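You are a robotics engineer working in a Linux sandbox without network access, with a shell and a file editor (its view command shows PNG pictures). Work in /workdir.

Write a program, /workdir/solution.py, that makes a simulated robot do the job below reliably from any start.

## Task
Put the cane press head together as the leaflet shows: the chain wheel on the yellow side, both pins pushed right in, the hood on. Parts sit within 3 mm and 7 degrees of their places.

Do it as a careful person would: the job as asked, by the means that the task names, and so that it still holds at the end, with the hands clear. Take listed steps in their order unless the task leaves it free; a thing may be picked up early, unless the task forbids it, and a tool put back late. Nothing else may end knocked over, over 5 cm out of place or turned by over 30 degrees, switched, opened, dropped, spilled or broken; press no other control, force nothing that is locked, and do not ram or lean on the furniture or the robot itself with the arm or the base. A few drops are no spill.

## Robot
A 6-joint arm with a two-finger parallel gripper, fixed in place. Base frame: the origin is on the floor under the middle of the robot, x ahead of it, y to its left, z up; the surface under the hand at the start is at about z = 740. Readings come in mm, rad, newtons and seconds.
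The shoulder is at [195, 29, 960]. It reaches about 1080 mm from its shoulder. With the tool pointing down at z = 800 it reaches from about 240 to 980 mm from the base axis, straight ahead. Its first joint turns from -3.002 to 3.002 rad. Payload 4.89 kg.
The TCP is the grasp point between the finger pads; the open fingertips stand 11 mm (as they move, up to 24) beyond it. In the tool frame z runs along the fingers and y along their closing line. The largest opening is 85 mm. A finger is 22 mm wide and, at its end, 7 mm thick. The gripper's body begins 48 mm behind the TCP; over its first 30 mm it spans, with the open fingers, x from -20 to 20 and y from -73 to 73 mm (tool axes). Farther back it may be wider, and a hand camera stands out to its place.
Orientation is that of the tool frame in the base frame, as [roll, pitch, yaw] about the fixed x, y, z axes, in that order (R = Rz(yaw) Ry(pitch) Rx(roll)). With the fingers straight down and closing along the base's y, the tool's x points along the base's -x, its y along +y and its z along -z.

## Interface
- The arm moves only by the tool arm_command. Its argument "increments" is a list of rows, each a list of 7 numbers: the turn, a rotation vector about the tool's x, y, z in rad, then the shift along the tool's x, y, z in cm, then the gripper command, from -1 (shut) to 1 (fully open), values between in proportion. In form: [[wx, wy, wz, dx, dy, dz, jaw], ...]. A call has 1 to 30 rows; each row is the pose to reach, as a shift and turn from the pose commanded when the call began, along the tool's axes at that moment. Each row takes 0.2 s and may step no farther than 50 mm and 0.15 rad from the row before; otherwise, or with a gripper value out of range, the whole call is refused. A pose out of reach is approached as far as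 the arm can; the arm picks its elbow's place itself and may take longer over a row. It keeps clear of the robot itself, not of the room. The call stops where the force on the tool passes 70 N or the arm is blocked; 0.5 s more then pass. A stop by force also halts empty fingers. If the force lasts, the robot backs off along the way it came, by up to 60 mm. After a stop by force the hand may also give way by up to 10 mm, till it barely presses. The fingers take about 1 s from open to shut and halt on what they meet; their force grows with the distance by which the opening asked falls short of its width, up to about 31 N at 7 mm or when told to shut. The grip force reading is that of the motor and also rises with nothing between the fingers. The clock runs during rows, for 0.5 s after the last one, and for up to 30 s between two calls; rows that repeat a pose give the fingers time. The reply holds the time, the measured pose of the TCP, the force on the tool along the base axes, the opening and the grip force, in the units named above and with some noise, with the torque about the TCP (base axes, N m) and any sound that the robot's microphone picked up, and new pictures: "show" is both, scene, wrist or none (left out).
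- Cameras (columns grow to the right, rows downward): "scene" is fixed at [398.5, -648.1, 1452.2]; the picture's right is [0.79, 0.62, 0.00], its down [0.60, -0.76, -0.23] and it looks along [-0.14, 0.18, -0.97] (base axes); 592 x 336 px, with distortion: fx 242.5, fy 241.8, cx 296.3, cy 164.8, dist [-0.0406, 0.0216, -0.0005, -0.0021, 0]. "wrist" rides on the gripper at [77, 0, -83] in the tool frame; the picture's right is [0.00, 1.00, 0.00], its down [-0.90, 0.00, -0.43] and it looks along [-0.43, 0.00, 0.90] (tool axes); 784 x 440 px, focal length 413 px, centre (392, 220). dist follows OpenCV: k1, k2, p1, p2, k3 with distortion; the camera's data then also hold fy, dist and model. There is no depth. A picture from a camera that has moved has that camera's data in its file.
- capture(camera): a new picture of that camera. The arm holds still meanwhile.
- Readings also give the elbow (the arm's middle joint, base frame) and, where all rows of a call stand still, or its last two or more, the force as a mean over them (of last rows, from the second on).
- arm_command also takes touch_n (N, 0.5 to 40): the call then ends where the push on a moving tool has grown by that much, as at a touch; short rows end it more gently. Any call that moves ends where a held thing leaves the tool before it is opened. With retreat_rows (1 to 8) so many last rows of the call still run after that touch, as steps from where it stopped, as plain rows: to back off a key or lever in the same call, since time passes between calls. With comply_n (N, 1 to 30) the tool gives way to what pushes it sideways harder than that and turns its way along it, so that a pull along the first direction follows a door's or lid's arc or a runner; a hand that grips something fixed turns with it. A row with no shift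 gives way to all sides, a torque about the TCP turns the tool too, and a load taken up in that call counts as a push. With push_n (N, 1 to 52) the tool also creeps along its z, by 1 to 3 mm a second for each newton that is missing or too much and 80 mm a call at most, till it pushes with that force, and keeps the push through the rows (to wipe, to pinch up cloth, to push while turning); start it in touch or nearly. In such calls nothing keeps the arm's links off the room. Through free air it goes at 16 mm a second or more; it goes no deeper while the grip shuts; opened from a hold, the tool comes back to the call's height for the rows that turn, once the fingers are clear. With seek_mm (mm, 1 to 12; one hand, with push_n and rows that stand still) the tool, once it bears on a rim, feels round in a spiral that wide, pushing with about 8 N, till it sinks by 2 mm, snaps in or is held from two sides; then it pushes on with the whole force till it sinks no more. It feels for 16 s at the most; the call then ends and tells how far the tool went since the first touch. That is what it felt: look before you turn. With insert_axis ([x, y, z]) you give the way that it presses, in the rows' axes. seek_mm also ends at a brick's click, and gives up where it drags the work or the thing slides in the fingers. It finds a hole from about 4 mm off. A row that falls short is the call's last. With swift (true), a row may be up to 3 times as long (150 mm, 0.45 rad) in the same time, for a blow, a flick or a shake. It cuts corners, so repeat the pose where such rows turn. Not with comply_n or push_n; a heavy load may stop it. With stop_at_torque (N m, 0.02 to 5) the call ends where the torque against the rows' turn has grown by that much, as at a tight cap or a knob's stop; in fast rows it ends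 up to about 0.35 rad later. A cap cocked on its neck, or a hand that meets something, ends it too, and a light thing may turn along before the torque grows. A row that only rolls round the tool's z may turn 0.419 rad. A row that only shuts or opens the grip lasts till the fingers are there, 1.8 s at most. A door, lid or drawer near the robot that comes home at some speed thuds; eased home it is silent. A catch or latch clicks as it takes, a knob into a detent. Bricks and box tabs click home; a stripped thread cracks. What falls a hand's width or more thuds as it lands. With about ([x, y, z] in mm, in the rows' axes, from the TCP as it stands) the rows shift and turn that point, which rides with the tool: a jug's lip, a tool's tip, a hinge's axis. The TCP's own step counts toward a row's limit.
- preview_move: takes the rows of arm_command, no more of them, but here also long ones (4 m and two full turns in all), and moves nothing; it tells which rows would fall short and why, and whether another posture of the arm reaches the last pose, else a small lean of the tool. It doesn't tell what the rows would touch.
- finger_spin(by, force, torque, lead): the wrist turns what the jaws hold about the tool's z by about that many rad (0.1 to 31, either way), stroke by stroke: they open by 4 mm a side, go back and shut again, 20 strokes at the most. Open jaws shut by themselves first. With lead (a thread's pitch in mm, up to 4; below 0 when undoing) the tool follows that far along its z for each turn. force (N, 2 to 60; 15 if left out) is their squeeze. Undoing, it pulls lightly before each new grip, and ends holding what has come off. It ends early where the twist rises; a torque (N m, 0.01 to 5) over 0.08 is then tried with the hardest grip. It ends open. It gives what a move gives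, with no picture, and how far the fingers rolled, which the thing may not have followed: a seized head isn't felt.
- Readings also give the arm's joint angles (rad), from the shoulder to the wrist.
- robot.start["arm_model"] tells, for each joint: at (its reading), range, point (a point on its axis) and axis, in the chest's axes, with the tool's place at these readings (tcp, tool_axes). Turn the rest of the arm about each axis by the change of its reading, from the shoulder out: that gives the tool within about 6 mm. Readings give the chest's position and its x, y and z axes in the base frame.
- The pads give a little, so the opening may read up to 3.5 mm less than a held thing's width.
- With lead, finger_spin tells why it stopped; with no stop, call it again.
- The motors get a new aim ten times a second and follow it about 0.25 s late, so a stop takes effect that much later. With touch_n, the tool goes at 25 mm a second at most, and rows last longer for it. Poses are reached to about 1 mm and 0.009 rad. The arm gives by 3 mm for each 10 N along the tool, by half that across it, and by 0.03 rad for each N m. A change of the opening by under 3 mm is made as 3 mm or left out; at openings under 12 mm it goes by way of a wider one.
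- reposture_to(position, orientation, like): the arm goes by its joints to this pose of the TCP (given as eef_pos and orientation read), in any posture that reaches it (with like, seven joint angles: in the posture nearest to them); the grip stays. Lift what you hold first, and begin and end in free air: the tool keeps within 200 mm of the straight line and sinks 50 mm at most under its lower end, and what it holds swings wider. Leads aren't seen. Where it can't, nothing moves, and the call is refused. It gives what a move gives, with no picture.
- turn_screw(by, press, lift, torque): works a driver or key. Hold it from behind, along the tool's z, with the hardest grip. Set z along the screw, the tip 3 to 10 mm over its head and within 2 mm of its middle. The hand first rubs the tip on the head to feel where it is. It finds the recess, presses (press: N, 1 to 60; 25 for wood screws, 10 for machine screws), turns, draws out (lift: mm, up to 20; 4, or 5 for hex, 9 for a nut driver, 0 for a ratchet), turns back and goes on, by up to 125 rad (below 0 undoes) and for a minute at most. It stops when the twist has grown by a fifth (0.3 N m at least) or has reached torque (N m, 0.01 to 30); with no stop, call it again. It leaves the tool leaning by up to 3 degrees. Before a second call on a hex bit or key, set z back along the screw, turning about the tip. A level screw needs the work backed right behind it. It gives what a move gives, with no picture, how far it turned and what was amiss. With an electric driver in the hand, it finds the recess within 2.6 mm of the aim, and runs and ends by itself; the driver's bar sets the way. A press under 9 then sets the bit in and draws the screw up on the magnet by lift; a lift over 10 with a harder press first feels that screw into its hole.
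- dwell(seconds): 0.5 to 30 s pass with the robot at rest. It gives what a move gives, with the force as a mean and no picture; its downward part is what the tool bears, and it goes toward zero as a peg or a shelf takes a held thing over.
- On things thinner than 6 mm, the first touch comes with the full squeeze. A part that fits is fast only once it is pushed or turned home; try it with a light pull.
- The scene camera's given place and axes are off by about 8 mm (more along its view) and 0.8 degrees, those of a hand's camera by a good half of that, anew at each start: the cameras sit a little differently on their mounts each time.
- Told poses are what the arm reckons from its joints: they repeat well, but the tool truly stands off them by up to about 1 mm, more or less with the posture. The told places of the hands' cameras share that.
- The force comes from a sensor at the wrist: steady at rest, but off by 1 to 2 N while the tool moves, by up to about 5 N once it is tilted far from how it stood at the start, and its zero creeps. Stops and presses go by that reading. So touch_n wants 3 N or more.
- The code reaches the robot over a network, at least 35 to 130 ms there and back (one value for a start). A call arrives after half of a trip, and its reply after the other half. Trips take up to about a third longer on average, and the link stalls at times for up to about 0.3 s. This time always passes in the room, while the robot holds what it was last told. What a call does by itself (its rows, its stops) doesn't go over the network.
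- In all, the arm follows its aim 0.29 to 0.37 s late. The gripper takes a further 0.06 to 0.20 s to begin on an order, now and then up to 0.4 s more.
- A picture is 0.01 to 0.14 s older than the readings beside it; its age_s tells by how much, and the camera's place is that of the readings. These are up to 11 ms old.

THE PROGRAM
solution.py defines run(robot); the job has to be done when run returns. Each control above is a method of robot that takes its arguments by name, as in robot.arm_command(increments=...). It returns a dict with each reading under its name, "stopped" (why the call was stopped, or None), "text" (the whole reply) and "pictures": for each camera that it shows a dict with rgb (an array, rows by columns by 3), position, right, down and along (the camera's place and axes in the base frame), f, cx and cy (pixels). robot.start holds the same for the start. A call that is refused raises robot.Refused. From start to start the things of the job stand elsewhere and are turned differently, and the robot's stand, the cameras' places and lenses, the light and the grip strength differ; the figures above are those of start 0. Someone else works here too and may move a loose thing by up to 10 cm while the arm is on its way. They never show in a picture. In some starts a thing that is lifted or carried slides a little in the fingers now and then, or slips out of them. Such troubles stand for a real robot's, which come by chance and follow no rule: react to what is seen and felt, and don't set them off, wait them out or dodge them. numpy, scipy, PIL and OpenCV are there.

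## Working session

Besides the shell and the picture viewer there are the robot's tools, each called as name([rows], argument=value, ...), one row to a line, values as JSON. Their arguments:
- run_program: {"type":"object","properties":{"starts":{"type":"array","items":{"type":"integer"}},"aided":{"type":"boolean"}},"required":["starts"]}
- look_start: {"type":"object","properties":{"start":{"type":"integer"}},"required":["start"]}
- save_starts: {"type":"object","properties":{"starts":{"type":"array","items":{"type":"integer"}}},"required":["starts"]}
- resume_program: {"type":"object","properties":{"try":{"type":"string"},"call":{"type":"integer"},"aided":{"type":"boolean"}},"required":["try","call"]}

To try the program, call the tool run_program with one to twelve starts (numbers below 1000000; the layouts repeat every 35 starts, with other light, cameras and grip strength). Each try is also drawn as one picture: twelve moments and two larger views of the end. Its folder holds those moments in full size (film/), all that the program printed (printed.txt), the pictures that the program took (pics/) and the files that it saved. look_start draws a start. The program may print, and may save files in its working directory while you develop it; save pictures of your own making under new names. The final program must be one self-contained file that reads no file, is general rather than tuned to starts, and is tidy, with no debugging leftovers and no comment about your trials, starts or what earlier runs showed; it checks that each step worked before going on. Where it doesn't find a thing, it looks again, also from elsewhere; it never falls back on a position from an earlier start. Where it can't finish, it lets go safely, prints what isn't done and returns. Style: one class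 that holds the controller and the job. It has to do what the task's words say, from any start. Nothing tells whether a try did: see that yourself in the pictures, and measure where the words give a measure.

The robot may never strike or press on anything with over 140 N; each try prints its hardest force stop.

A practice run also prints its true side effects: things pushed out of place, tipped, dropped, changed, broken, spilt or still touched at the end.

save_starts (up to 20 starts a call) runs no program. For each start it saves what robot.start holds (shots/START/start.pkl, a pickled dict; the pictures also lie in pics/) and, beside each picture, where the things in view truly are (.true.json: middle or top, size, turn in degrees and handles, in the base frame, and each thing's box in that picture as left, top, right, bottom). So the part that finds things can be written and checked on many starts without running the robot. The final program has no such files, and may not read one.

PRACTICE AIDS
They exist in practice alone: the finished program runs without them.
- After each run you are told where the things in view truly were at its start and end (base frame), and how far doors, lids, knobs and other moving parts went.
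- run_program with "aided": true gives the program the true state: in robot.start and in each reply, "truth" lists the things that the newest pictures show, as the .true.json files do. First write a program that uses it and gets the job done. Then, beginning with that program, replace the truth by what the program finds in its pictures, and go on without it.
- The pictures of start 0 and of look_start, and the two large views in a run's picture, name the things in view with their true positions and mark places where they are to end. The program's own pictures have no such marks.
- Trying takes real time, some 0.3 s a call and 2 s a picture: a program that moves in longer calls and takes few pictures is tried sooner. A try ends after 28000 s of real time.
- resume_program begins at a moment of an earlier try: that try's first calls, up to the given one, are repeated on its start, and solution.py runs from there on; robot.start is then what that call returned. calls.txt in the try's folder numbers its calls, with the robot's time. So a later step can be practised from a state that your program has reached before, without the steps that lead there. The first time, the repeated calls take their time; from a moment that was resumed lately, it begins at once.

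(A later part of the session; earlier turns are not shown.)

```bash
cd /workdir && cat src/e_vision.py src/f_plan.py
```

```text
    # ---------------------------------------------------------------------------------------- seeing

    def make_view(self, picture):
        rgb = np.asarray(picture["rgb"], np.float32)
        view = Record(told=told_camera(picture), f=picture["f"], centre=np.array([picture["cx"], picture["cy"]]) - 0.5)
        if np.any(picture.get("dist", 0)):
            lens = np.array([[view.f, 0, view.centre[0]], [0, picture.get("fy", view.f), view.centre[1]], [0, 0, 1]])
            square = np.array([[view.f, 0, view.centre[0]], [0, view.f, view.centre[1]], [0, 0, 1]])
            rgb = cv2.undistort(rgb, lens, np.array(picture["dist"], float), None, square)
        view.rgb, view.smooth = rgb, cv2.GaussianBlur(rgb, (0, 0), 0.7)
        view.masks, view.fingers = colour_masks(rgb, self.table_tint), round(self.width())
        return view

    def look(self):
        return self.make_view(self.robot.capture(camera="wrist")["pictures"]["wrist"])

    def camera(self, view):
        return view.told @ self.mount_error

    def project(self, view, points):
        return pixels(view, apply(inv(self.camera(view)), points))

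    def evidence(self, view, colour, ignore=None):
        """Where the colour shows and no known thing accounts for it, and which pixels can tell at all."""
        image, to_camera = view.masks[colour].copy(), inv(self.camera(view))
        blank = draw(view, hand(view.fingers).pieces, inv(self.mount @ self.mount_error), 7)
        for thing in self.others(ignore):
            covered = draw(view, thing.kind.body.pieces, to_camera @ thing.pose, 1)
            if thing is self.frame and colour in ("pale", "dark", "red"):
                covered &= (image < 0) | draw(view, [LETTERING], to_camera @ thing.pose)
            blank |= covered
        if self.table_edge is not None and colour != "paper":
            image[~draw(view, [np.insert(self.table_edge, 2, z, axis=1) for z in (self.table_z,)], to_camera)] = 0
        image[blank] = 0
        return image, (~blank).astype(np.float32)

    def others(self, ignore=None):
        """The known things that can stand in the way of a look."""
        return [t for t in self.things if t.kind.name != "board" and t is not ignore]

    def mosaic(self, views, images, centre, radius, height):
        """A level grid, 4 mm a cell, and the share of the views that show the colour at each cell."""
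        ticks = np.arange(-radius, radius + 1, 4.0)
        cells = np.dstack([*np.meshgrid(ticks + centre[0], ticks + centre[1]), np.full((len(ticks),) * 2, height)])
        total, weight = 0, 0.3
        for view, (image, known) in zip(views, images):
            uv = self.project(view, cells)
            total, weight = total + sample(np.maximum(image, 0), uv), weight + sample(known, uv)
        return cells, total / weight

    def on_table(self, place, margin=8):
        return self.table_edge is None or cv2.pointPolygonTest(self.table_edge, (place[0], place[1]), True) > margin

    def ground(self, place):
        """The height of what lies under a place: a board or the table."""
        boards = [thing for thing in self.things if thing.kind.name == "board"]
        above = np.r_[place[:2], self.table_z + BOARD_TOP / 2][None]
        return self.table_z + BOARD_TOP * any(distance(b.kind.body, apply(inv(b.pose), above))[0] < 0 for b in boards)

    def stood(self, kind, place, attitude):
        """The pose of a thing with this attitude that stands on the ground at a place."""
        return moved(attitude, (*place[:2], self.ground(place) - apply(attitude, kind.body.corners)[:, 2].min()))

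    def candidates(self, kind, views, images, centre, radius, count):
        """Places where a blob of the kind's main colour and size stands out from its surroundings."""
        piece = kind.patches[0][1]
        width = np.sqrt(np.prod(np.ptp(piece, axis=0)[:2])) / 4
        height = self.table_z + (22 if kind.size < FIXTURE_SIZE else BOARD_TOP)
        cells, mean = self.mosaic(views, images, centre, radius + 3 * width, height)
        blob = cv2.GaussianBlur(mean, (0, 0), 0.3 * width)
        score = blob - 0.6 * cv2.GaussianBlur(mean, (0, 0), 0.9 * width)
        peaks = (score == cv2.dilate(score, np.ones((int(width) | 1,) * 2, np.uint8))) & (score > 0.08)
        places = cells[peaks][np.argsort(-score[peaks])]
        return [p for p in places if self.on_table(p) and np.linalg.norm((p - centre)[:2]) < radius * 1.42][:count]

    @staticmethod
    def coverage(patches, T, sheets, layer=0):
        """The evidence for the patches' colours inside their silhouettes; with layer 1, the most there could be."""
        return sum(sum_inside(images[colour][layer], outline(view, apply(to_camera @ T, piece)))
                   for view, to_camera, images in sheets for colour, piece in patches)

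    def colour_match(self, kind, T, sheets):
        """How well the least convincing of the kind's colours shows where it should, from -1 to 1."""
        groups = [[patch for patch in kind.patches if patch[0] == colour] for colour in sheets[0][2]]
        return min(self.coverage(group, T, sheets) / (self.coverage(group, T, sheets, 1) + 50) for group in groups)

    def polish(self, kind, T, sheets, steps=(0.25, 0.12, 0.05)):
        """Shifts and turns a pose until its silhouettes gather the most colour."""
        best = self.coverage(kind.patches, T, sheets)
        moves = np.diag([1, 1, 0, 0, 0, 3 / kind.size])[[0, 1, 5]]
        for size in np.array(steps) * kind.size ** 0.75:
            for _ in range(6):
                before = best
                for move in np.vstack([moves, -moves]):
                    score = self.coverage(kind.patches, nudged(T, move * size), sheets)
                    if score > best:
                        best, T = score, nudged(T, move * size)
                if best == before:
                    break
        return T

    def edge_rows(self, kind, T, view, reach, blockers):
        """Measures the model's edges in a view: offsets, weights, lengths, and slopes for the pose and the mount."""
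        body, camera = kind.body, self.camera(view)
        M = inv(camera) @ T
        index = visible_edges(body, inv(M)[:3, 3])
        points = apply(M, body.point[index])
        uv = pixels(view, points)
        shown = (points[:, 2] > 20) & ((uv > reach + 2) & (uv < np.array(view.rgb.shape[1::-1]) - reach - 3)).all(1)
        gripper = hand(view.fingers), camera @ inv(self.mount @ self.mount_error), 2.0
        for other, S, grow in [gripper] + blockers:
            if shown.any():
                shown[shown] = ~hides(other, apply(inv(S) @ camera, points[shown]), apply(inv(S), camera[:3, 3]), grow)
        if not shown.any():
            return np.zeros((0, 15))
        index, points, uv = index[shown], points[shown], uv[shown]
        tangent = pixels(view, points + body.step[index] @ M[:3, :3].T) - uv
        normal = unit(tangent)[:, ::-1] * (1, -1)
        offset, clear = find_edges(view, uv, normal, reach)
        slope = np.c_[normal, -(normal * points[:, :2]).sum(1) / points[:, 2]] * view.f / points[:, 2:]
        push = slope @ camera[:3, :3].T
        return np.c_[offset, clear, np.linalg.norm(tangent, axis=1), push, np.cross(body.point[index] @ T[:3, :3].T, push),
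                     -slope, -np.cross(points, slope)]

    def blockers(self, T, size, views, ignore):
        """The known things that may hide something at this pose."""
        near = []
        eyes = [self.camera(view)[:3, 3] for view in views]
        for thing in self.others(ignore):
            middle, *local = apply(inv(thing.pose), [T[:3, 3], *eyes])
            if any(hides(thing.kind.body, middle[None], eye, size * 0.6)[0] for eye in local):
                near.append((thing.kind.body, thing.pose, -0.3))
        return near

    def fit(self, kind, T, views, reaches, leeway=None, ignore=None, axes=np.eye(3), calibrate=False):
        """Fits a model's edges to the views. The leeway (mm and degrees, along axes) holds it near where it began."""
        leeway = leeway or ((30, 30, 0.3, 0.01, 0.01, 10) if kind.size > FIXTURE_SIZE else (6, 6, 4, 15, 15, 15))
        stiffness = np.zeros((12, 12))
        both = np.kron(np.eye(2), axes)
        stiffness[:6, :6] = both @ np.diag((np.array(leeway) * DEGREES) ** -2.0) @ both.T
        stiffness[6:, 6:] = np.diag((np.array([5, 5, 5, 1, 1, 1]) * DEGREES * (1 if calibrate else 1e-6)) ** -2.0)
        start, blockers = T, self.blockers(T, kind.size, views, ignore)
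        for reach in reaches:
            rows = np.vstack([self.edge_rows(kind, T, view, reach, blockers) for view in views])
            offset, clear, length, J = rows[:, 0], rows[:, 1], rows[:, 2], rows[:, 3:]
            strain = np.r_[T[:3, 3] - start[:3, 3], untwist(T @ inv(start))[3:], untwist(self.mount_error) * calibrate]
            step = np.zeros(12)
            for scale in (0.8, 0.5, 0.35, 0.3):
                weight = clear * np.minimum(length / 5, 1) / (1 + ((offset - J @ step) / (scale * reach)) ** 2) ** 2
                step = np.linalg.solve(J.T @ (J * weight[:, None]) + stiffness, J.T @ (weight * offset) - stiffness @ strain)
            T = nudged(T, step[:6])
            if calibrate:
                self.mount_error = self.mount_error @ twist(step[6:])
        matched = length @ (clear * np.exp(-((offset - J @ step) / 0.7) ** 2))
        return Record(kind=kind, pose=T, step=None, support=matched / max(length.sum(), 1), length=length.sum(),
                      score=matched - 0.2 * length.sum())

    def sheets(self, kind, views, ignore=None):
        colours = {colour for colour, _ in kind.patches}
        return [(view, inv(self.camera(view)), {c: self.evidence(view, c, ignore) for c in colours}) for view in views]

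    def identify(self, kind, sheets, place, ignore=None, tries=50, yaws=range(0, 360, 15)):
        """The pose that best explains what shows near a place as a thing of this kind."""
        around = place + box(-1, 1, -1, 1, 0, 0) * kind.size / 4
        shown = [sample(images[kind.patches[0][0]][1], self.project(view, around)[None]).sum() for view, _, images in sheets]
        sheets = [sheets[k] for k in np.argsort(shown)[::-1][:8 if kind.size > FIXTURE_SIZE else 4] if shown[k] > 0]
        if not sheets:
            return None

        def ranked(poses):
            return sorted(poses, key=lambda T: -self.coverage(kind.patches, T, sheets))

        views, blocky = [sheet[0] for sheet in sheets], len(kind.rests) > 1
        tilts = kind.tilts if blocky else kind.tilts[:1]
        attitudes = distinct([turn(Z, yaw) @ tilt @ rest for rest in kind.rests for tilt in tilts for yaw in yaws], kind, 999, 2)
        starts = ranked(moved(self.stood(kind, place, A), Z * lift) for A in attitudes for lift in kind.lifts)
        first = self.polish(kind, starts[0], sheets)
        if self.colour_match(kind, first, sheets) < -0.1 and blocky:
            return None
        starts = ranked(moved(T, (first - starts[0])[:3, 3] * (1, 1, 0)) for T in starts)
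        if blocky:
            starts = [self.polish(kind, T, sheets, (0.1,)) for T in starts[:tries]]
        else:
            starts = ranked(self.polish(kind, T, sheets) for T in starts[:3] + distinct(starts, kind, 4, 25)[1:])
            starts = starts + [starts[0] @ tilt for tilt in kind.tilts[1:]]
        scale = max(1.0, min(view.f / np.linalg.norm(self.camera(view)[:3, 3] - place) for view in views))
        reaches = np.array([14, 10, 6, 4] if kind.size > FIXTURE_SIZE else [5.5, 4, 2.5]) * scale
        fits = [self.fit(kind, T, views[:9 if kind.size > FIXTURE_SIZE else 3], reaches.round(), ignore=ignore) for T in starts]
        starts = distinct([found.pose for found in sorted(fits, key=lambda found: -found.score)], kind, 5, 6)
        starts += [starts[0] @ turn(X, 180)] * (len(kind.rests) > 1)
        fits = [self.fit(kind, T, views, (4, 3, 2, 2, 1.5), ignore=ignore) for T in starts]
        for found in fits:
            found.match = self.colour_match(kind, found.pose, sheets)
            found.merit = found.score / (max(other.length for other in fits) + 3 * kind.size * scale) + 0.3 * found.match
        return max(fits, key=lambda found: found.merit)

    def locate(self, kind, views, centre, radius, wanted=1, ignore=None, tries=30):
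        """Up to so many things of this kind near a place, the most convincing first."""
        sheets, fits = self.sheets(kind, views, ignore), []
        for place in self.candidates(kind, views, [s[2][kind.patches[0][0]] for s in sheets], centre, radius, wanted + 3):
            found = self.identify(kind, sheets, place, ignore, tries)
            if found and found.merit > FAINT and not self.overlaps(found, self.others(ignore)):
                if not self.overlaps(found, [other for other in fits if other.merit > found.merit]):
                    fits = [other for other in fits if not self.overlaps(found, [other])] + [found]
            if sum(found.merit > CONVINCING for found in fits) >= wanted:
                break
        return sorted(fits, key=lambda found: -found.merit)[:wanted]

    @staticmethod
    def overlaps(thing, others):
        core = apply(thing.pose, thing.kind.skin * 0.6)
        return any(distance(other.kind.body, apply(inv(other.pose), core)).min() < 0 for other in others
                   if other.kind.name != "stand" and (thing.kind.name != "board" or other.kind.name == "board"))

    def find_table(self, views):
        cells, share = self.mosaic(views, [self.evidence(v, "table") for v in views], self.frame.pose[:3, 3], 720, self.table_z)
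        inside = cv2.morphologyEx((share > 0.6).astype(np.uint8), cv2.MORPH_OPEN, np.ones((5, 5), np.uint8))
        self.table_edge = cv2.convexHull(cells[inside > 0][:, :2].astype(np.float32))[:, 0]

    # -------------------------------------------------------------------------------------- planning

    def reachable(self, paths):
        """For each list of tool poses: whether the arm reaches them all, and its joints at the first."""
        paths = np.array(paths).reshape(len(paths), -1, 4, 4)
        q, reached = self.joints(paths)
        return reached.reshape(len(paths), -1).all(1), q[::paths.shape[1]]

    @staticmethod
    def cramp(room):
        return max(0.0, 7 - room) ** 2 / 12

    @staticmethod
    def strain(q):
        """The cost of a posture: a wrist rolled far round, an elbow stretched out."""
        return abs(q[5] - q[0]) / 8 + 3 * max(0.0, 0.5 - q[2])

    def grips_in_reach(self, kind, P):
        """The grips that the arm can bring to a part at this pose, with what each would cost in the open."""
        usable = [grip for grip in kind.grips if lean(P @ grip.pose) < MOST_LEAN]
        tools = [P @ grip.pose for grip in usable]
        reached, q = self.reachable([[T, T @ shift(z=-BACK_OFF), moved(T, LIFT * Z)] for T in tools])
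        return [Record(grip=grip, tool=T, joints=joints, opening=None, cost=grip.cost + lean(T) / 30 + self.strain(joints))
                for grip, T, ok, joints in zip(usable, tools, reached, q) if ok]

    def has_room(self, thing, pick):
        """Whether the hand can get to a grip. The first call settles how wide to open, and adds to the cost."""
        if pick.opening is None:
            pick.opening, T, options = 0, pick.tool, []
            closed = self.hand_room(T, pick.grip.width, thing)
            if closed > WORK_ROOM and self.arm_room(pick.joints) > 10:
                closed = min(closed, *(self.hand_room(moved(T, Z * up), pick.grip.width, thing) for up in (LIFT / 2, LIFT)))
                for extra, cost in ((16, 0.0), (9, 0.8)):
                    opening = max(pick.grip.width + extra, 13)
                    room = min(closed, *(self.hand_room(T @ shift(z=-back), opening, thing) for back in (0, 15, 30, BACK_OFF)))
                    options += [(cost + self.cramp(room), opening)] * bool(room > WORK_ROOM)
                    if room > 6:
                        break
            if options:
                pick.cost, pick.opening = pick.cost + min(options)[0], min(options)[1]
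        return pick.opening > 0

    @staticmethod
    def run_in(kind, step):
        """How far out of its seat a part is clear of the frame."""
        corners = apply(step.seat, kind.body.corners)
        return (POST_TOP - corners[:, 2].min() if step.way[2] else corners[:, 1].max() + POST_FACE) + 9

    def seat_option(self, thing, step, T, width, least_room=WORK_ROOM):
        """How far short of the seated tool pose T the hand has to let go, and what that costs; None if it can't."""
        out = -self.frame.pose[:3, :3] @ step.way
        run_in, last = self.run_in(thing.kind, step), 12.0
        if not thing.kind.slide and self.hand_room(T, width, thing) < least_room:
            return None
        reached, q = self.reachable([[moved(T, out * d) for d in (0, run_in / 2, run_in + HOVER)]])
        if not reached[0] or self.arm_room(q[0]) < 10:
            return None
        rooms, short = [], run_in
        while short > 0:
            lower = max(0, short - np.clip(last - 2, 2, 10))
            last = min(self.hand_room(moved(T, out * lower), w, thing) for w in (width, width + RELEASE))
            if last < least_room + 1.5 * bool(thing.kind.slide):
                break
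            rooms, short = rooms + [last], lower
        if short > min(thing.kind.slide, max(0, run_in - 35)):
            return None
        room = np.percentile(rooms, 40) if short else min(rooms)
        return Record(short=short, cost=self.cramp(room) + short / 25 + lean(T) / 15 + self.strain(q[0]))

    def plan_direct(self, thing, step, picks):
        """The best way from where the part lies straight into its seat, or None."""
        spins = [turn(X, angle) for angle in range(-40, 41, 10)] if thing.kind.spins else [np.eye(4)]
        seats = [step.seat @ S @ spin for S in thing.kind.symmetry for spin in spins]
        pairs = [(pick.cost + lean(seat @ pick.grip.pose) / 15, pick, seat) for pick in picks for seat in seats
                 if lean(seat @ pick.grip.pose) < 37]
        best = None
        for least, pick, seat in sorted(pairs, key=lambda pair: pair[0]):
            if best and least > best.cost - 0.3 - best.short / 25:
                break
            if pick.opening != 0:
                option = self.seat_option(thing, step, self.frame.pose @ seat @ pick.grip.pose, pick.grip.width)
                if option and self.has_room(thing, pick) and (best is None or pick.cost + option.cost < best.cost):
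                    best = Record(pick=pick, seat=seat, cost=pick.cost + option.cost, short=option.short)
        return best

    def free_spots(self, thing):
        """Level places within easy reach where a part can be put down, the roomiest first."""
        grid = np.mgrid[-520:521:20, -320:201:20, 0:1].reshape(3, -1).T
        places = np.array([p for p in apply(self.frame.pose, grid)
                           if self.on_table(p, 30 + thing.kind.size / 2) and 420 < np.linalg.norm(p[:2]) < 850])
        room = np.full(len(places), 130.0)
        for other in self.things:
            if other.kind.name == "board":
                local = np.abs(apply(inv(other.pose), places)[:, :2]) - other.kind.body.high[:2]
                room[np.abs(local.max(1)) < thing.kind.size / 2 + 12] = 0
            elif other is not thing:
                near = cKDTree(apply(other.pose, other.kind.skin)[:, :2]).query(places[:, :2])[0]
                room = np.minimum(room, near * (0.7 if other.kind.size > FIXTURE_SIZE else 1))
        spots = []
        for k in np.argsort(np.linalg.norm(places - thing.pose[:3, 3], axis=1) / 25 - room):
            if room[k] > thing.kind.size / 2 + 12 and len(spots) < 4 and all(gap(pose(places[k]), pose(s))[0] > 70 for s in spots):
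                spots.append(places[k])
        return spots

    def plan_rest(self, thing, picks):
        """A pick and a free spot that leave the part as upright as can be, and handy for the next grip."""
        kind = thing.kind
        picks = list(itertools.islice((p for p in sorted(picks, key=lambda p: p.cost) if self.has_room(thing, p)), 50))
        spins = [turn(X, angle) for angle in (0, 20, -20)] if kind.spins else [np.eye(4)]
        tail = kind.tilts[-1] if kind.spins else np.eye(4)
        rests = [tail @ rest @ S @ spin for rest in kind.rests for S in kind.symmetry for spin in spins]
        options = []
        for rank, spot in enumerate(self.free_spots(thing)):
            out = self.outward(spot)
            for rest, yaw in itertools.product(rests, range(0, 360, 30)):
                P = self.stood(kind, spot, turn(Z, yaw) @ rest)
                top = max((P @ kind.symmetry)[:, :3, 2], key=lambda axis: axis[2] - 0.1 * axis @ out)
                upset = 0 if kind.spins else round(1 - top[2])
                awkward = 1 + top @ out if upset == 1 else abs(P[:3, 0] @ out) / 2
                options += [(20 * upset + 2 * awkward + rank / 2 + pick.cost + lean(P @ pick.grip.pose) / 30, pick, P)
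                            for pick in picks if lean(P @ pick.grip.pose) < MOST_LEAN]
        for _, pick, P in sorted(options, key=lambda option: option[0]):
            T = P @ pick.grip.pose
            if self.hand_room(T, pick.grip.width + RELEASE, thing) > WORK_ROOM:
                reached, q = self.reachable([[T, T @ shift(z=-BACK_OFF), moved(T, LIFT * Z)]])
                if reached[0] and self.has_room(thing, Record(grip=pick.grip, tool=T, joints=q[0], opening=None, cost=0)):
                    return Record(pick=pick, rest=P)
        return None
```

```bash
cd /workdir && cat src/g_stock.py src/h_job.py
```

```text
    # ---------------------------------------------------------------------------------- taking stock

    def look_at(self, target, range_, slant=0.0, roll=0.0):
        """A list with one view of the target; an empty one if the camera can't be brought there."""
        T = self.viewpoint(target, range_, slant, roll)
        if T is None:
            return []
        self.travel(T)
        return [self.look()]

    def frame_guesses(self):
        """Where to look for the frame: where it was, wherever the first pictures show green, then all round."""
        places = [self.frame.pose[:3, 3]] if self.frame else []
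        for picture in () if self.frame else self.robot.start["pictures"].values():
            view = self.make_view(picture)
            green = view.masks["green"]
            places += self.candidates(self.kinds["frame"], [view], [(green, np.ones_like(green))], 500 * X, 800, 2)
        places += [apply(turn(Z, bearing), (780, 0, 0)) for bearing in (-60, -25, 10, 45, 80, -95)]
        return [np.r_[place[:2], self.table_z] for place in places if 400 < np.linalg.norm(place[:2]) < 1150]

    def balance_colours(self, views):
        """Takes the table's tint in these views as the colour reference."""
        log = np.log(np.vstack([np.zeros(3)] + [view.smooth[::4, ::4].reshape(-1, 3) for view in views]) + 4)
        u, v = log[:, 0] - log[:, 1], log[:, 2] - log[:, 1]
        table = (v - u > 0.2) & (v > -0.05) & (log[:, 1] > 4.2)
        if table.mean() > 0.05:
            self.table_tint = np.median(u[table]), np.median(v[table])
        for view in views:
            view.masks = colour_masks(view.rgb, self.table_tint)

    def set_frame(self, T):
        """Notes where the frame stands, with the parts that sit in it."""
        if self.frame is None:
            self.frame = Record(kind=self.kinds["frame"], pose=T, step=None)
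            self.things.append(self.frame)
        self.frame.pose = T
        for thing in self.things:
            if thing.step:
                thing.pose = T @ thing.step.seat

    def calibrate(self, views, reaches):
        """Fits the frame, the table's height and the camera's mount together. Returns whether the fit holds."""
        before = self.mount_error
        found = self.fit(self.frame.kind, self.frame.pose, views, reaches, (30, 30, 10, 0.01, 0.01, 10), self.frame, calibrate=True)
        if found.support < FRAME_SUPPORT:
            self.mount_error = before
            return False
        self.set_frame(found.pose)
        self.table_z = found.pose[2, 3]
        return True

    def sight_frame(self, views, place, radius):
        known, self.things = self.things, []
        found = self.locate(self.kinds["frame"], views, place, radius)
        self.things = known
        if found:
            self.set_frame(found[0].pose)
        return bool(found)

    def find_frame(self):
        """Finds the frame and measures it from several sides. Returns the views."""
        for guess in self.frame_guesses():
            views = self.look_at(guess, 440, -10)
            self.balance_colours(views)
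            if self.sight_frame(views, guess, 280):
                middle = self.frame.pose[:3, 3] + 80 * Z
                views = [view for how in FRAME_VIEWS for view in self.look_at(middle, *how)]
                self.balance_colours(views)
                if self.sight_frame(views, middle, 100) and self.calibrate(views, (12, 8, 6, 4, 3, 2, 2, 1.5, 1.5)):
                    return views
        raise RuntimeError("the frame can't be found")

    def find_leaflet(self, views, places):
        """The leaflet stands behind the frame and faces the same way."""
        kind, F = self.kinds["leaflet"], self.frame.pose
        sheets, yaws = self.sheets(kind, views), np.degrees(np.arctan2(F[1, 0], F[0, 0])) + np.arange(-45, 46, 15)
        fits = [self.identify(kind, sheets, place, yaws=yaws) for place in places + list(apply(F, [(-80, 270, 0), (80, 270, 0)]))]
        return sorted(filter(None, fits), key=lambda found: -found.merit)[:1]

    def note(self, thing, T):
        """Notes where a loose part lies; a round one that is held up off the ground lies on a stand."""
        if thing.kind.spins:
            across = unit(np.cross(Z, T[:3, 0]))
            T = tool_pose(T[:3, 3], across, np.cross(T[:3, 0], across))
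            stands = [other for other in self.things if other.kind is thing.kind.stand and gap(other.pose, T)[0] < 30]
            for stand in stands:
                self.forget(stand)
            if T[2, 3] - self.stood(thing.kind, T[:3, 3], pose(axes=T[:3, :3]))[2, 3] > 4:
                self.things.append(Record(kind=thing.kind.stand, pose=T, step=None))
        thing.pose = T

    def survey(self):
        """Finds the frame, the parts that aren't in it yet, and what stands round them."""
        views = self.find_frame()
        dx, dy, roll = SURVEY_SHIFTS[self.surveys % len(SURVEY_SHIFTS)]
        self.surveys += 1
        for x, y in SURVEY_PLACES:
            views += self.look_at(apply(self.frame.pose, (x + dx, y + dy, 0)), 400, -10, roll)
        if not self.calibrate(views, (3, 2, 2, 1.5, 1.5)):
            raise RuntimeError("the frame has been moved")
        leaflets = [thing.pose[:3, 3] for thing in self.things if thing.kind.name == "leaflet"]
        self.things = [thing for thing in self.things if thing is self.frame or thing.step or thing.kind.name == "stand"]
        self.table_edge = None
        self.find_table(views)
        self.things += self.find_leaflet(views, leaflets)
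        for name, kind in self.kinds.items():
            wanted = 2 if name == "board" else sum(step.name == name and not step.done for step in self.steps)
            for found in self.locate(kind, views, self.frame.pose[:3, 3], 600, wanted) if wanted else ():
                self.note(found, found.pose)
                self.things.append(found)

    def inspect(self, thing):
        """Measures a loose part from close by."""
        kind, place, views, found = thing.kind, thing.pose[:3, 3], [], None
        for slant, roll in ((0, 55), (0, -55), (25, 0), (-20, 0)):
            views += self.look_at(place, 170 + 0.6 * kind.size, slant, roll)
            if len(views) > 1:
                found = self.identify(kind, self.sheets(kind, views, thing), place, thing)
                if found and found.merit > CONVINCING:
                    break
        if not found or found.merit < DOUBTFUL:
            self.forget(thing)
            raise RuntimeError(f"the {kind.name} isn't where it was")
        self.note(thing, found.pose)

    # -------------------------------------------------------------------------------------- handling

    def force(self):
        return np.array(self.reply["force"], float)

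    def pick(self, thing, pick):
        """Takes a part with the planned grip, after a last look, and lifts it."""
        kind, grip = thing.kind, pick.grip
        self.opening = pick.opening
        self.travel(pick.tool @ shift(z=-BACK_OFF))
        seen = self.fit(kind, thing.pose, [self.look()], (8, 5, 3, 2, 1.5), (3, 3, 0.15, 0.2, 0.2, 3), thing)
        if seen.support < STILL_THERE or gap(seen.pose, thing.pose)[0] > 4:
            raise RuntimeError(f"the {kind.name} has been moved")
        thing.pose = seen.pose
        T = thing.pose @ grip.pose
        self.way_out = T @ shift(z=-BACK_OFF)
        self.line(self.way_out)
        if not self.creep(T, TOUCH, slow_end=4):
            raise RuntimeError(f"something is in the way of the {kind.name}")
        self.set_fingers(0)
        if not -5 < self.reply["opening"] - grip.width < 2.5:
            self.set_fingers(pick.opening)
            raise RuntimeError(f"the grip on the {kind.name} failed")
        thing.in_hand, thing.width, thing.home = inv(grip.pose), grip.width, thing.pose
        self.held, self.way_out = thing, moved(T, LIFT * Z)
        self.leave()

    def leave(self):
        """Comes out of a tight place the way that was noted on going in."""
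        if self.way_out is not None:
            self.line(self.way_out, 15)
            self.way_out = None

    def let_go(self):
        thing, self.held = self.held, None
        self.set_fingers(max(thing.width + RELEASE, 13))

    def measure_grip(self, view):
        """Measures how the part sits in the fingers: it may have slid, or turned about the closing line."""
        thing, tool = self.held, self.measured()
        leeway, best = (1, 0.5, 0.5, 0.3, 1, 0.3), None
        for slide in SLIDES:
            start = tool @ twist(slide * DEGREES) @ thing.in_hand
            found = self.fit(thing.kind, start, [view], (9, 6, 4, 3, 2, 1.5), leeway, thing, tool[:3, :3])
            if best is None or found.support > max(0.4, best.support + 0.12):
                best = found
            if best.support > WELL_SEEN:
                break
        if best.support > STILL_THERE:
            thing.pose, thing.in_hand = best.pose, inv(tool) @ best.pose

    def put_down(self, P):
        """Sets the held part down at a pose, by touch."""
        thing = self.held
        T = P @ inv(thing.in_hand)
        self.travel(moved(T, LIFT * Z))
        self.way_out = self.aim
        self.creep(moved(T, -5 * Z), TOUCH, slow_end=12)
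        self.let_go()
        self.way_out = self.aim @ shift(z=-BACK_OFF)
        self.leave()

    def fetch(self, thing, step):
        """Takes a part in a grip with which it can go in, turning it over on the way if need be. Returns its seat."""
        for moves in range(5):
            self.inspect(thing)
            picks = self.grips_in_reach(thing.kind, thing.pose)
            plan = self.plan_direct(thing, step, picks)
            easy = plan and (plan.cost - plan.short / 25 < 4 or moves > 1)
            detour = None if easy else self.plan_rest(thing, picks)
            if not (plan or detour):
                break
            self.pick(thing, (detour or plan).pick)
            if not detour:
                return plan.seat
            self.put_down(detour.rest)
        return None

    def track_frame(self, view):
        """Measures the frame again from close by. Returns whether it still stands where it did."""
        found = self.fit(self.frame.kind, self.frame.pose, [view], (9, 6, 4, 3, 2, 1.5), (5, 5, 0.3, 0.01, 0.01, 2), self.frame)
        if found.support > FRAME_SUPPORT:
            self.set_frame(found.pose)
        return found.support > FRAME_SUPPORT

    def insert(self, step, seat):
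        """Puts the held part into its seat and lets go."""
        thing, level = self.held, not step.way[2]
        run_in = self.run_in(thing.kind, step)

        def tool(back, aside=(0, 0, 0)):
            return self.frame.pose @ pose(aside - step.way * back) @ seat @ inv(thing.in_hand)

        for across, further in ASIDES:
            aside = across * X + further * np.cross(step.way, X)
            self.travel(tool(-45, 58 * Z) if level else tool(run_in + HOVER))
            view = self.look()
            if not self.track_frame(view):
                self.find_frame()
                continue
            self.measure_grip(view)
            option = self.seat_option(thing, step, tool(0), thing.width, 0.5)
            if not option:
                break
            if level:
                self.line(tool(run_in + HOVER, 58 * Z))
                self.line(tool(run_in + HOVER, aside), 20)
            self.line(tool(run_in, aside))
            way = self.frame.pose[:3, :3] @ step.way
            self.way_out = tool(run_in + HOVER, aside)
            self.creep(tool(option.short or -4, aside), TOUCH * (2 if level else 1.3), 18, 0 if option.short else 10)
            arrived = (tool(option.short) - self.measured())[:3, 3] @ way < 2.5
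            if arrived and level:
                self.follow([moved(self.aim, way * 1.5), moved(self.aim, way * 3), moved(self.aim, way * 3)])
            if arrived:
                self.let_go()
                self.forget(thing)
            self.leave()
            if arrived:
                return
        raise RuntimeError(f"the {step.name} doesn't go in")

    # ------------------------------------------------------------------------------------------- job

    def view_seat(self, step):
        """Looks at a step's seat from both sides. Returns the part's pose in the seat's axes, or None."""
        kind, P = self.kinds[step.name], self.frame.pose @ step.seat
        views = self.look_at(P[:3, 3], 270, 12, 50) + self.look_at(P[:3, 3], 270, 12, -50)
        self.track_frame(views[0])
        P = self.frame.pose @ step.seat
        found = self.fit(kind, P, views, (6, 4, 3, 2, 1.5), (2, 2, 3, 3, 3, 3))
        return inv(P) @ found.pose

    def do(self, step):
        parts = [thing for thing in self.things if thing.kind.name == step.name and not thing.step]
        for thing in parts:
            seat = self.fetch(thing, step)
            if seat is not None:
                self.insert(step, seat)
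                self.view_seat(step)
                step.done = True
                self.things.append(Record(kind=thing.kind, pose=self.frame.pose @ step.seat, step=step))
                return
        raise RuntimeError(f"no {step.name} is to be had")

    def back_off(self):
        """Gets clear after a setback, and puts back what the hand holds."""
        self.leave()
        if self.held:
            self.put_down(self.held.home)

    def assemble(self):
        for _ in range(MOST_SETBACKS):
            try:
                self.back_off()
                self.survey()
                for step in self.steps:
                    if not step.done:
                        self.do(step)
                break
            except RuntimeError as setback:
                print(f"Setback: {setback}.")
        self.travel(self.raised(self.aim, 330))
        for step in self.steps:
            if not step.done:
                print(f"Not done: {step.name}.")


def run(robot):
    CanePress(robot).assemble()
```

```bash
cd /workdir && cat dev/trace.py dev/ev.py dev/tr.sh dev/build.sh dev/ed.py; ls runs | tail -20; ls runs/012_start7
```

```text
# ======================================================================= development trace (not shipped)
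import pickle as _pk, time as _tm
_L = open('trace.txt', 'w'); _T = open('stops.txt', 'w'); _KEYS = {'stopped', 'text', 'time', 'eef_pos', 'orientation', 'force', 'ft_torque', 'opening', 'finger_force', 'joint angles', 'elbow', 'chest position', 'chest axes', 'pictures', 'truth'}; _EV = []; _S = Record(calls=0, depth=0, truth=None, quiet=0)
def _f(v, n=1): return '[' + ' '.join('%.*f' % (n, x) for x in np.ravel(v)) + ']'
def _tw(T): return _f(untwist(T) / DEGREES)
def _log(c, *a): print('%d %.0fs' % (_S.calls, c.reply['time']), ' ' * _S.depth, *a, file=_L, flush=True)
_NAMES = {'cane press frame': 'frame', 'juice pan': 'pan', 'locking pin': 'pin', 'roller hood': 'hood', 'cane press head leaflet': 'leaflet', 'cane bearing board': 'board', 'cane roller board': 'board'}
def _err(kind, T):
    L = [t for t in _S.truth or [] if _NAMES.get(t['name'], t['name']) == kind.name]
    if not L: return ''
    m = apply(T, (kind.body.low + kind.body.high) / 2); t = min(L, key=lambda t: np.linalg.norm(m - t['centre']))
    return 'err' + _f(_S.c.frame.pose[:3, :3].T @ (m - t['centre']) if _S.c.frame else m - t['centre'], 0) + ' tilt%s' % t['tilt']
def _snap(c, tag, views, **k):
    _EV.append(dict(tag=tag, call=_S.calls, views=[(v.n, v.fingers) for v in views], mount_error=c.mount_error, tint=c.table_tint, table_z=c.table_z, edge=c.table_edge,
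                    things=[(t.kind.name if t.kind.name != 'stand' else 'stand%d' % (t.kind is c.kinds['pin'].stand), t.pose, bool(t.step), t is c.held) for t in c.things], truth=_S.truth, tool=c.measured(), **k))
class _Robot:
    def __init__(s, r): s.r = r; s.start = r.start; s.Refused = r.Refused
    def __getattr__(s, name):
        def call(**k):
            out = getattr(s.r, name)(**k); _S.calls += 1
            if out.get('truth') and out.get('pictures'): _S.truth = out['truth']
            if out.get('stopped'): print(_S.calls, '      STOP', out['stopped'][:60], _f(out['force']), 'open', out['opening'], file=_L, flush=True); print(_S.calls, out['text'], file=_T, flush=True)
            extra = {k: out[k] for k in set(out) - _KEYS if not k.startswith(('joints allow', 'taken', 'mean force', 'stopped in'))}
            if extra: print(_S.calls, '      EXTRA', extra, file=_L, flush=True)
            return out
        return call
def _wrap(name, before=None, after=None, quiet=False):
    old = getattr(CanePress, name)
    def new(c, *a, **k):
        if before and not _S.quiet: before(c, *a, **k)
        _S.depth += 1; _S.quiet += quiet
        try: r = old(c, *a, **k)
        except RuntimeError as e:
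            if not getattr(e, 'seen', 0): _log(c, 'RAISE', e); e.seen = 1
            raise
        finally: _S.depth -= 1; _S.quiet -= quiet
        if after and not _S.quiet: after(c, r, *a, **k)
        return r
    setattr(CanePress, name, new)
_mv = CanePress.make_view
def _make_view(c, p):
    _S.c = c; v = _mv(c, p); v.n = _S.calls; return v
CanePress.make_view = _make_view
def _res(f): return '%s sup %.2f len %d' % (f.kind.name, f.support, f.length) + (' match %.2f merit %.2f' % (f.match, f.merit) if hasattr(f, 'merit') else '') + ' ' + _err(f.kind, f.pose)
def _at(c, T): return _f(apply(inv(c.frame.pose), T[:3, 3]), 0) + ' up' + _f(T[2, :3], 2) if c.frame else ''
def _fit(c, r, kind, T, views, *a, **k):
    _log(c, 'fit', _res(r), 'moved', _tw(inv(T) @ r.pose)); _snap(c, 'fit', views, kind=kind.name, start=T, pose=r.pose, support=r.support, where=_S.where)
_wrap('fit', after=_fit)
def _ident(c, r, kind, sheets, place, *a, **k):
    _log(c, 'identify', r and _res(r) + _at(c, r.pose)); _snap(c, 'identify', [s[0] for s in sheets], kind=kind.name, start=pose(place), pose=r and r.pose, where=_S.where)
_wrap('identify', after=_ident, quiet=True)
def _loc(c, r, kind, views, *a, **k):
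    _log(c, 'locate', kind.name, ' | '.join('%.2f %s' % (f.merit, _at(c, f.pose)) for f in r)); _snap(c, 'locate', views, kind=kind.name, poses=[f.pose for f in r], where=_S.where)
_wrap('locate', after=_loc, quiet=True)
_S.where = ''
def _where(n):
    def b(c, *a, **k): _S.where = n; _log(c, n, *[x.name for x in a if hasattr(x, 'way')], 'cpu %d' % _tm.process_time() if n in ('do', 'survey') else '')
    return b
for _n in 'survey find_frame calibrate inspect pick measure_grip track_frame put_down insert view_seat do back_off press_home'.split():
    if hasattr(CanePress, _n): _wrap(_n, before=_where(_n))
_wrap('plan_direct', after=lambda c, r, t, s, p: _log(c, 'direct', r and 'cost %.1f lean %d/%d short %d open %d w %d' % (r.cost, lean(r.pick.tool), lean(r.seat @ r.pick.grip.pose), r.short, r.pick.opening, r.pick.grip.width)))
_wrap('plan_rest', after=lambda c, r, t, p: _log(c, 'rest', r and 'cost %.1f lean %d/%d' % (r.pick.cost, lean(r.pick.tool), lean(r.rest @ r.pick.grip.pose)) + _at(c, r.rest)))
_wrap('creep', after=lambda c, r, T, *a, **k: _log(c, 'creep', r, 'left', _f(c.frame.pose[:3, :3].T @ (c.measured() - T)[:3, 3]), 'F', _f(c.frame.pose[:3, :3].T @ c.force())))
_wrap('set_fingers', after=lambda c, r, o: _log(c, 'fingers %.0f -> %.1f' % (o, c.reply['opening']), 'F', _f(c.force())))
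_wrap('let_go', before=lambda c: _log(c, 'let go F', _f(c.frame.pose[:3, :3].T @ c.force()), 'at', _f(apply(inv(c.frame.pose), c.held.pose[:3, 3]))))
_run = run
def run(robot):
    try: _run(_Robot(robot))
    finally:
        print('cpu %d calls %d' % (_tm.process_time(), _S.calls)); _pk.dump(dict(start=robot.start, events=_EV), open('events.pkl', 'wb'))
# replays logged events offline
from off import *
import json,glob
def events(run):
    d=pickle.load(open(f'/workdir/runs/{run}/events.pkl','rb')); c=CanePress(Record(start=d['start'])); c.run=run; c.cache={}
    caps=[int(l.split()[0]) for l in open(f'/workdir/runs/{run}/calls.txt') if 'capture' in l]
    files=sorted(glob.glob(f'/workdir/runs/{run}/pics/*_wrist.png'),key=lambda f:int(os.path.basename(f).split('_')[0]))[1:]
    assert len(caps)==len(files),(len(caps),len(files)); c.files=dict(zip(caps,files))
    return c,d['events']
def view_of(c,n,fingers):
    key=(n,fingers,tuple(c.table_tint))
    if key not in c.cache:
        p=json.load(open(c.files[n][:-3]+'json')); p['rgb']=cv2.imread(c.files[n])[...,::-1]
        v=c.make_view(p); v.fingers=fingers; v.n=n; c.cache[key]=v
    return c.cache[key]
def restore(c,e):
    c.mount_error,c.table_tint,c.table_z,c.table_edge=e['mount_error'],e['tint'],e['table_z'],e['edge']; c.held=None; c.things=[]
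    for n,T,seated,held in e['things']:
        K=c.kinds['pin'].stand if n=='stand1' else c.kinds['drive roller'].stand if n=='stand0' else c.kinds[n]
        t=Record(kind=K,pose=T,step=seated or None); c.things.append(t)
        if held: c.held=t; t.in_hand=inv(e['tool'])@T
        if n=='frame': c.frame=t
    return [view_of(c,*v) for v in e['views']]
def at(E,call,kind=None,k=0): return [e for e in E if e['call']==call and (kind is None or e['kind']==kind)][k]
def res(c,e,key='pose'): return Record(kind=c.kinds[e['kind']],pose=e[key])
#!/bin/sh
# tr.sh run from-pattern [lines]
sed -n "/$2/,\$p" /workdir/runs/$1/trace.txt | grep -v "^[0-9]* [0-9]*s *\(inspect\|pick\|insert\|calibrate\|track_frame\|measure_grip\|view_seat\)" | sed -E 's/the force on the tool changed.*lies on the r/touch/; s/ +/ /g' | cut -c1-140 | head -${3:-60}
#!/bin/sh
cd /workdir; cat src/*.py > solution.py; [ "$1" = final ] || cat dev/trace.py >> solution.py; python -m pyflakes solution.py 2>/dev/null; python -c "import ast;ast.parse(open('/workdir/solution.py').read())"
def sub(f,a,b,n=1):
    import glob
    f=glob.glob('/workdir/src/'+f+'_*.py')[0] if len(f)==1 else f
    s=open(f).read(); assert n is None or s.count(a)==n,(f,a,s.count(a)); open(f,'w').write(s.replace(a,b))
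010_start21
010_start24
010_start25
010_start27
010_start28
010_start3
010_start30
010_start34
010_start4
010_start9
011_start0
011_start4
012_start1
012_start10
012_start3
012_start5
012_start6
012_start7
012_start8
012_start9
calls.txt
events.pkl
film
film.png
pics
printed.txt
solution.py
stops.txt
trace.txt
```

```bash
cd /workdir && cat dev/off.py; cat dev/stats.py; df -h . | tail -1
```

```text
# offline helpers
import pickle,sys,time,os
import numpy as np,cv2
src=''.join(open('/workdir/src/'+f).read() for f in sorted(os.listdir('/workdir/src')) if f.endswith('.py'))
open('/workdir/tmp/built.py','w').write(src)
sys.path.insert(0,'/workdir/tmp')
from built import *
import built
NAMES={'cane press frame':'frame','juice pan':'pan','locking pin':'pin','roller hood':'hood','cane press head leaflet':'leaflet','cane bearing board':'board','cane roller board':'board'}
def truths(lists):
    out={}
    for L in lists:
        for t in L:
            n=NAMES.get(t['name'],t['name'])
            if not any(np.linalg.norm(np.subtract(t['centre'],o['centre']))<3 for o in out.get(n,[])): out.setdefault(n,[]).append(t)
    return out
def overlay(c,view,things=None,k=1):
    im=cv2.resize(np.clip(view.rgb[...,::-1],0,255).astype(np.uint8),None,fx=k,fy=k,interpolation=cv2.INTER_CUBIC)
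    for t in (things or c.things):
        M=inv(c.camera(view))@t.pose; b=t.kind.body; i=visible_edges(b,inv(M)[:3,3])
        A=apply(M,b.point[i]-b.step[i]*.3);B=apply(M,b.point[i]+b.step[i]*.3); ok=A[:,2]>20
        for a,b_ in zip(pixels(view,A[ok]),pixels(view,B[ok])):
            if abs(a).max()<3000: cv2.line(im,tuple((((a+.5)*k-.5)*16).astype(int).tolist()),tuple((((b_+.5)*k-.5)*16).astype(int).tolist()),(255,0,255),1,cv2.LINE_AA,4)
    return im
def crop(c,view,t,size=200,things=None,half=None,plain=False):
    uv=c.project(view,apply(t.pose,t.kind.body.corners)); m=(uv.min(0)+uv.max(0))/2; h=half or np.ptp(uv,axis=0).max()*.65
    k=size/2/h
    v=Record(**vars(view)); A=np.array([[k,0,size/2-k*m[0]],[0,k,size/2-k*m[1]]])
    v.rgb=255*(np.clip(cv2.warpAffine(view.rgb,A,(size,size),flags=cv2.INTER_CUBIC),0,255)/255)**.75; v.f=view.f*k; v.centre=view.centre*k+A[:,2]
    if plain: return v.rgb[...,::-1].astype(np.uint8).copy()
    return overlay(c,v,things or [t])
def grid(ims,cols,path):
    ims=list(ims)
    while len(ims)%cols: ims.append(ims[0]*0)
    cv2.imwrite(path,np.vstack([np.hstack(ims[i:i+cols]) for i in range(0,len(ims),cols)]))
def label(im,s):
    cv2.putText(im,str(s),(3,14),0,.45,(0,0,0),3); cv2.putText(im,str(s),(3,14),0,.45,(0,255,255),1); return im
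def load(s,run='010'):
    d=pickle.load(open(f'/workdir/runs/{run}_start{s}/log.pkl','rb'))
    c=CanePress(Record(start=d['start'])); TR=truths([e['truth'] for e in d['log']])
    l=np.log(cv2.GaussianBlur(d['log'][3]['pic']['rgb'].astype(np.float32),(0,0),1)+4)
    u=l[...,0]-l[...,1]; v=l[...,2]-l[...,1]; m=(v-u>0.2)&(v>-0.05)&(l[...,1]>4.2); c.table_tint=(np.median(u[m]),np.median(v[m]))
    V=[c.make_view(e['pic']) for e in d['log']]
    K=c.kinds['frame']; tr=TR['frame'][0]
    f=c.locate(K,V[1:4],np.array(tr["centre"]),100)[0]
    f=c.fit(K,f.pose,V[1:4],(12,8,6,4,3,2,2,1.5,1.5),(30,30,10,.01,.01,10),calibrate=True)
    f=c.fit(K,f.pose,V[1:],(3,2,2,1.5,1.5),(30,30,10,.01,.01,10),calibrate=True)
    c.frame=f; c.things=[f]; c.table_z=f.pose[2,3]
    return c,V,TR
def err(f,TR):
    L=TR.get(f.kind.name)
    if not L: return 'no truth'
    P=apply(f.pose,f.kind.body.corners); m=apply(f.pose,(f.kind.body.low+f.kind.body.high)/2)
    t=min(L,key=lambda t:np.linalg.norm(m-t['centre']))
    up=np.abs(f.pose[2,:3]).argmax()
    return '%s up=%s%s %.0f° (true tilt %s)'%(np.round(m-t['centre']).astype(int),'+-'[int(f.pose[2,up]<0)],'xyz'[up],np.degrees(np.arccos(min(1,abs(f.pose[2,up])))),t['tilt'])
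def loadref(s):
    c,V,TR=load(s); c.things=[Record(kind=c.kinds[n],pose=T@shift(-34.5*(n=='pin')),true=t) for n,T,t in pickle.load(open(f'/workdir/tmp/ref{s}.pkl','rb'))]; c.frame=c.things[0]
    return c,V,TR
def seen(c,v,t,m=25):
    uv=c.project(v,t.pose[:3,3]); return ((uv>m)&(uv<np.array([784,440])-m)).all() and not (uv[1]>270 and abs(uv[0]-392)>110)
def referr(f,ref):
    L=[t for t in ref if t.kind.name==f.kind.name]
    if not L: return 999,999,None
    t=min(L,key=lambda t:gap(t.pose,f.pose)[0])
    if f.kind.name in('pin','drive roller','plain roller'):
        d=f.pose[:3,0]@t.pose[:3,0]; a=np.degrees(np.arccos(min(1,abs(d) if f.kind.name[:2]=='pl' else d)))
    else: a=min(gap(t.pose@S,f.pose)[1] for S in f.kind.symmetry)
    return gap(t.pose,f.pose)[0],a,t
import sys,glob,pickle,collections,numpy as np
sys.path.insert(0,'/workdir/dev')
from off import *
S=collections.defaultdict(list)
for f in sorted(g for p in sys.argv[1:] for g in glob.glob(f'/workdir/runs/{p}*/events.pkl')):
    seen_=set()
    for e in pickle.load(open(f,'rb'))['events']:
        if e['tag']=='fit' and (e['call'],e['kind']) not in seen_:
            seen_.add((e['call'],e['kind'])); w=e['where']
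            if e['kind']!='frame' and w=='track_frame': w='view_seat'
            S[w,e['kind']].append(np.r_[e['support'],untwist(inv(e['start'])@e['pose'])/DEGREES])
for k in sorted(S):
    a=np.array(S[k]); print('%-13s %-8s n=%3d sup'%(k[0],k[1][:8],len(a)),np.round(np.r_[np.sort(a[:,0])[:3],np.median(a[:,0])],2),'mean',np.round(a[:,1:].mean(0),1),'max',np.round(np.abs(a[:,1:]).max(0),1))
/dev/vda        252G  2.6G   79G   4% /
```

```bash
cd /workdir && cat runs/012_start7/printed.txt; dev/tr.sh 012_start7 "do nylon" 70
```

```text
Setback: the nylon bearing slipped out of the fingers.
Setback: the frame can't be found.
Setback: the frame can't be found.
Setback: the frame can't be found.
Not done: nylon bearing.
Not done: plain roller.
Not done: cap bearing.
Not done: cap bearing.
Not done: pin.
Not done: pin.
Not done: hood.
cpu 48 calls 211
108 244s do nylon bearing cpu 30
112 253s identify nylon bearing sup 0.75 len 1444 match 0.71 merit 0.61 err[1 -1 1] tilt0[-391 -37 31] up[0.00 0.00 -1.00]
112 253s direct cost 1.1 lean 0/0 short 13 open 41 w 25
114 260s fit nylon bearing sup 0.80 len 767 err[1 -1 1] tilt0 moved [0.0 -0.1 0.0 -0.0 -0.0 -0.0]
116 264s creep True left [-0.6 0.0 0.1] F [0.1 0.3 0.7]
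117 265s fingers 0 -> 25.6 F [0.3 -0.1 0.9]
120 272s fit frame sup 0.67 len 3134 err[1 0 0] tilt0 moved [-0.4 0.2 0.1 -0.0 0.0 0.3]
120 272s fit nylon bearing sup 0.70 len 889 err[1 1 1] tilt0 moved [-0.9 -0.7 0.2 -0.2 0.1 -0.1]
122 280s creep True left [0.5 0.0 -0.2] F [-0.5 -0.3 -0.6]
122 280s let go F [-0.5 -0.3 -0.6] at [60.5 0.1 88.2]
123 281s fingers 35 -> 35.2 F [-0.5 0.0 -0.2]
128 291s fit frame sup 0.70 len 2958 err[1 -0 1] tilt0 moved [0.1 -0.4 0.1 -0.0 0.0 -0.2]
128 291s fit nylon bearing sup 0.67 len 632 err[1 -0 1] tilt0 moved [0.2 -0.1 0.1 0.1 -0.0 0.6]
128 291s do nylon bearing cpu 33
132 299s identify nylon bearing sup 0.74 len 1444 match 0.63 merit 0.58 err[1 -0 1] tilt0[-243 29 32] up[0.00 -0.01 1.00]
132 299s direct cost 1.1 lean 0/0 short 13 open 41 w 25
134 306s fit nylon bearing sup 0.75 len 762 err[1 -0 1] tilt0 moved [-0.2 0.2 -0.0 -0.0 -0.0 0.2]
136 310s creep True left [-0.0 -0.1 -0.3] F [0.6 1.1 -0.3]
137 312s fingers 0 -> 25.6 F [0.9 0.6 -0.5]
139 STOP stopped in row 5: the held thing left the tool; the commande [0.0 -0.1 -0.4] open 0.0
139 315s RAISE the nylon bearing slipped out of the fingers
139 315s back_off 
139 315s survey cpu 35
139 315s find_frame 
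141 318s locate frame 
143 324s locate frame 
145 328s locate frame 
147 331s locate frame 
149 335s locate frame 0.30 [0 -0 -0] up[0.00 -0.00 1.00]
157 349s locate frame 
159 355s locate frame 
162 369s locate frame 
162 369s RAISE the frame can't be found
162 369s back_off 
162 369s survey cpu 39
162 369s find_frame 
165 378s locate frame 
167 385s locate frame 
169 389s locate frame 
171 392s locate frame 
173 396s locate frame 0.28 [0 1 0] up[0.00 -0.00 1.00]
181 410s locate frame 
183 416s locate frame 
186 430s locate frame 
186 430s RAISE the frame can't be found
186 430s back_off 
186 430s survey cpu 43
186 430s find_frame 
189 439s locate frame 
191 446s locate frame 
193 449s locate frame 
195 452s locate frame 
197 456s locate frame 0.30 [0 -1 0] up[0.00 -0.00 1.00]
205 470s locate frame 
207 477s locate frame 
210 491s locate frame 
210 491s RAISE the frame can't be found
```

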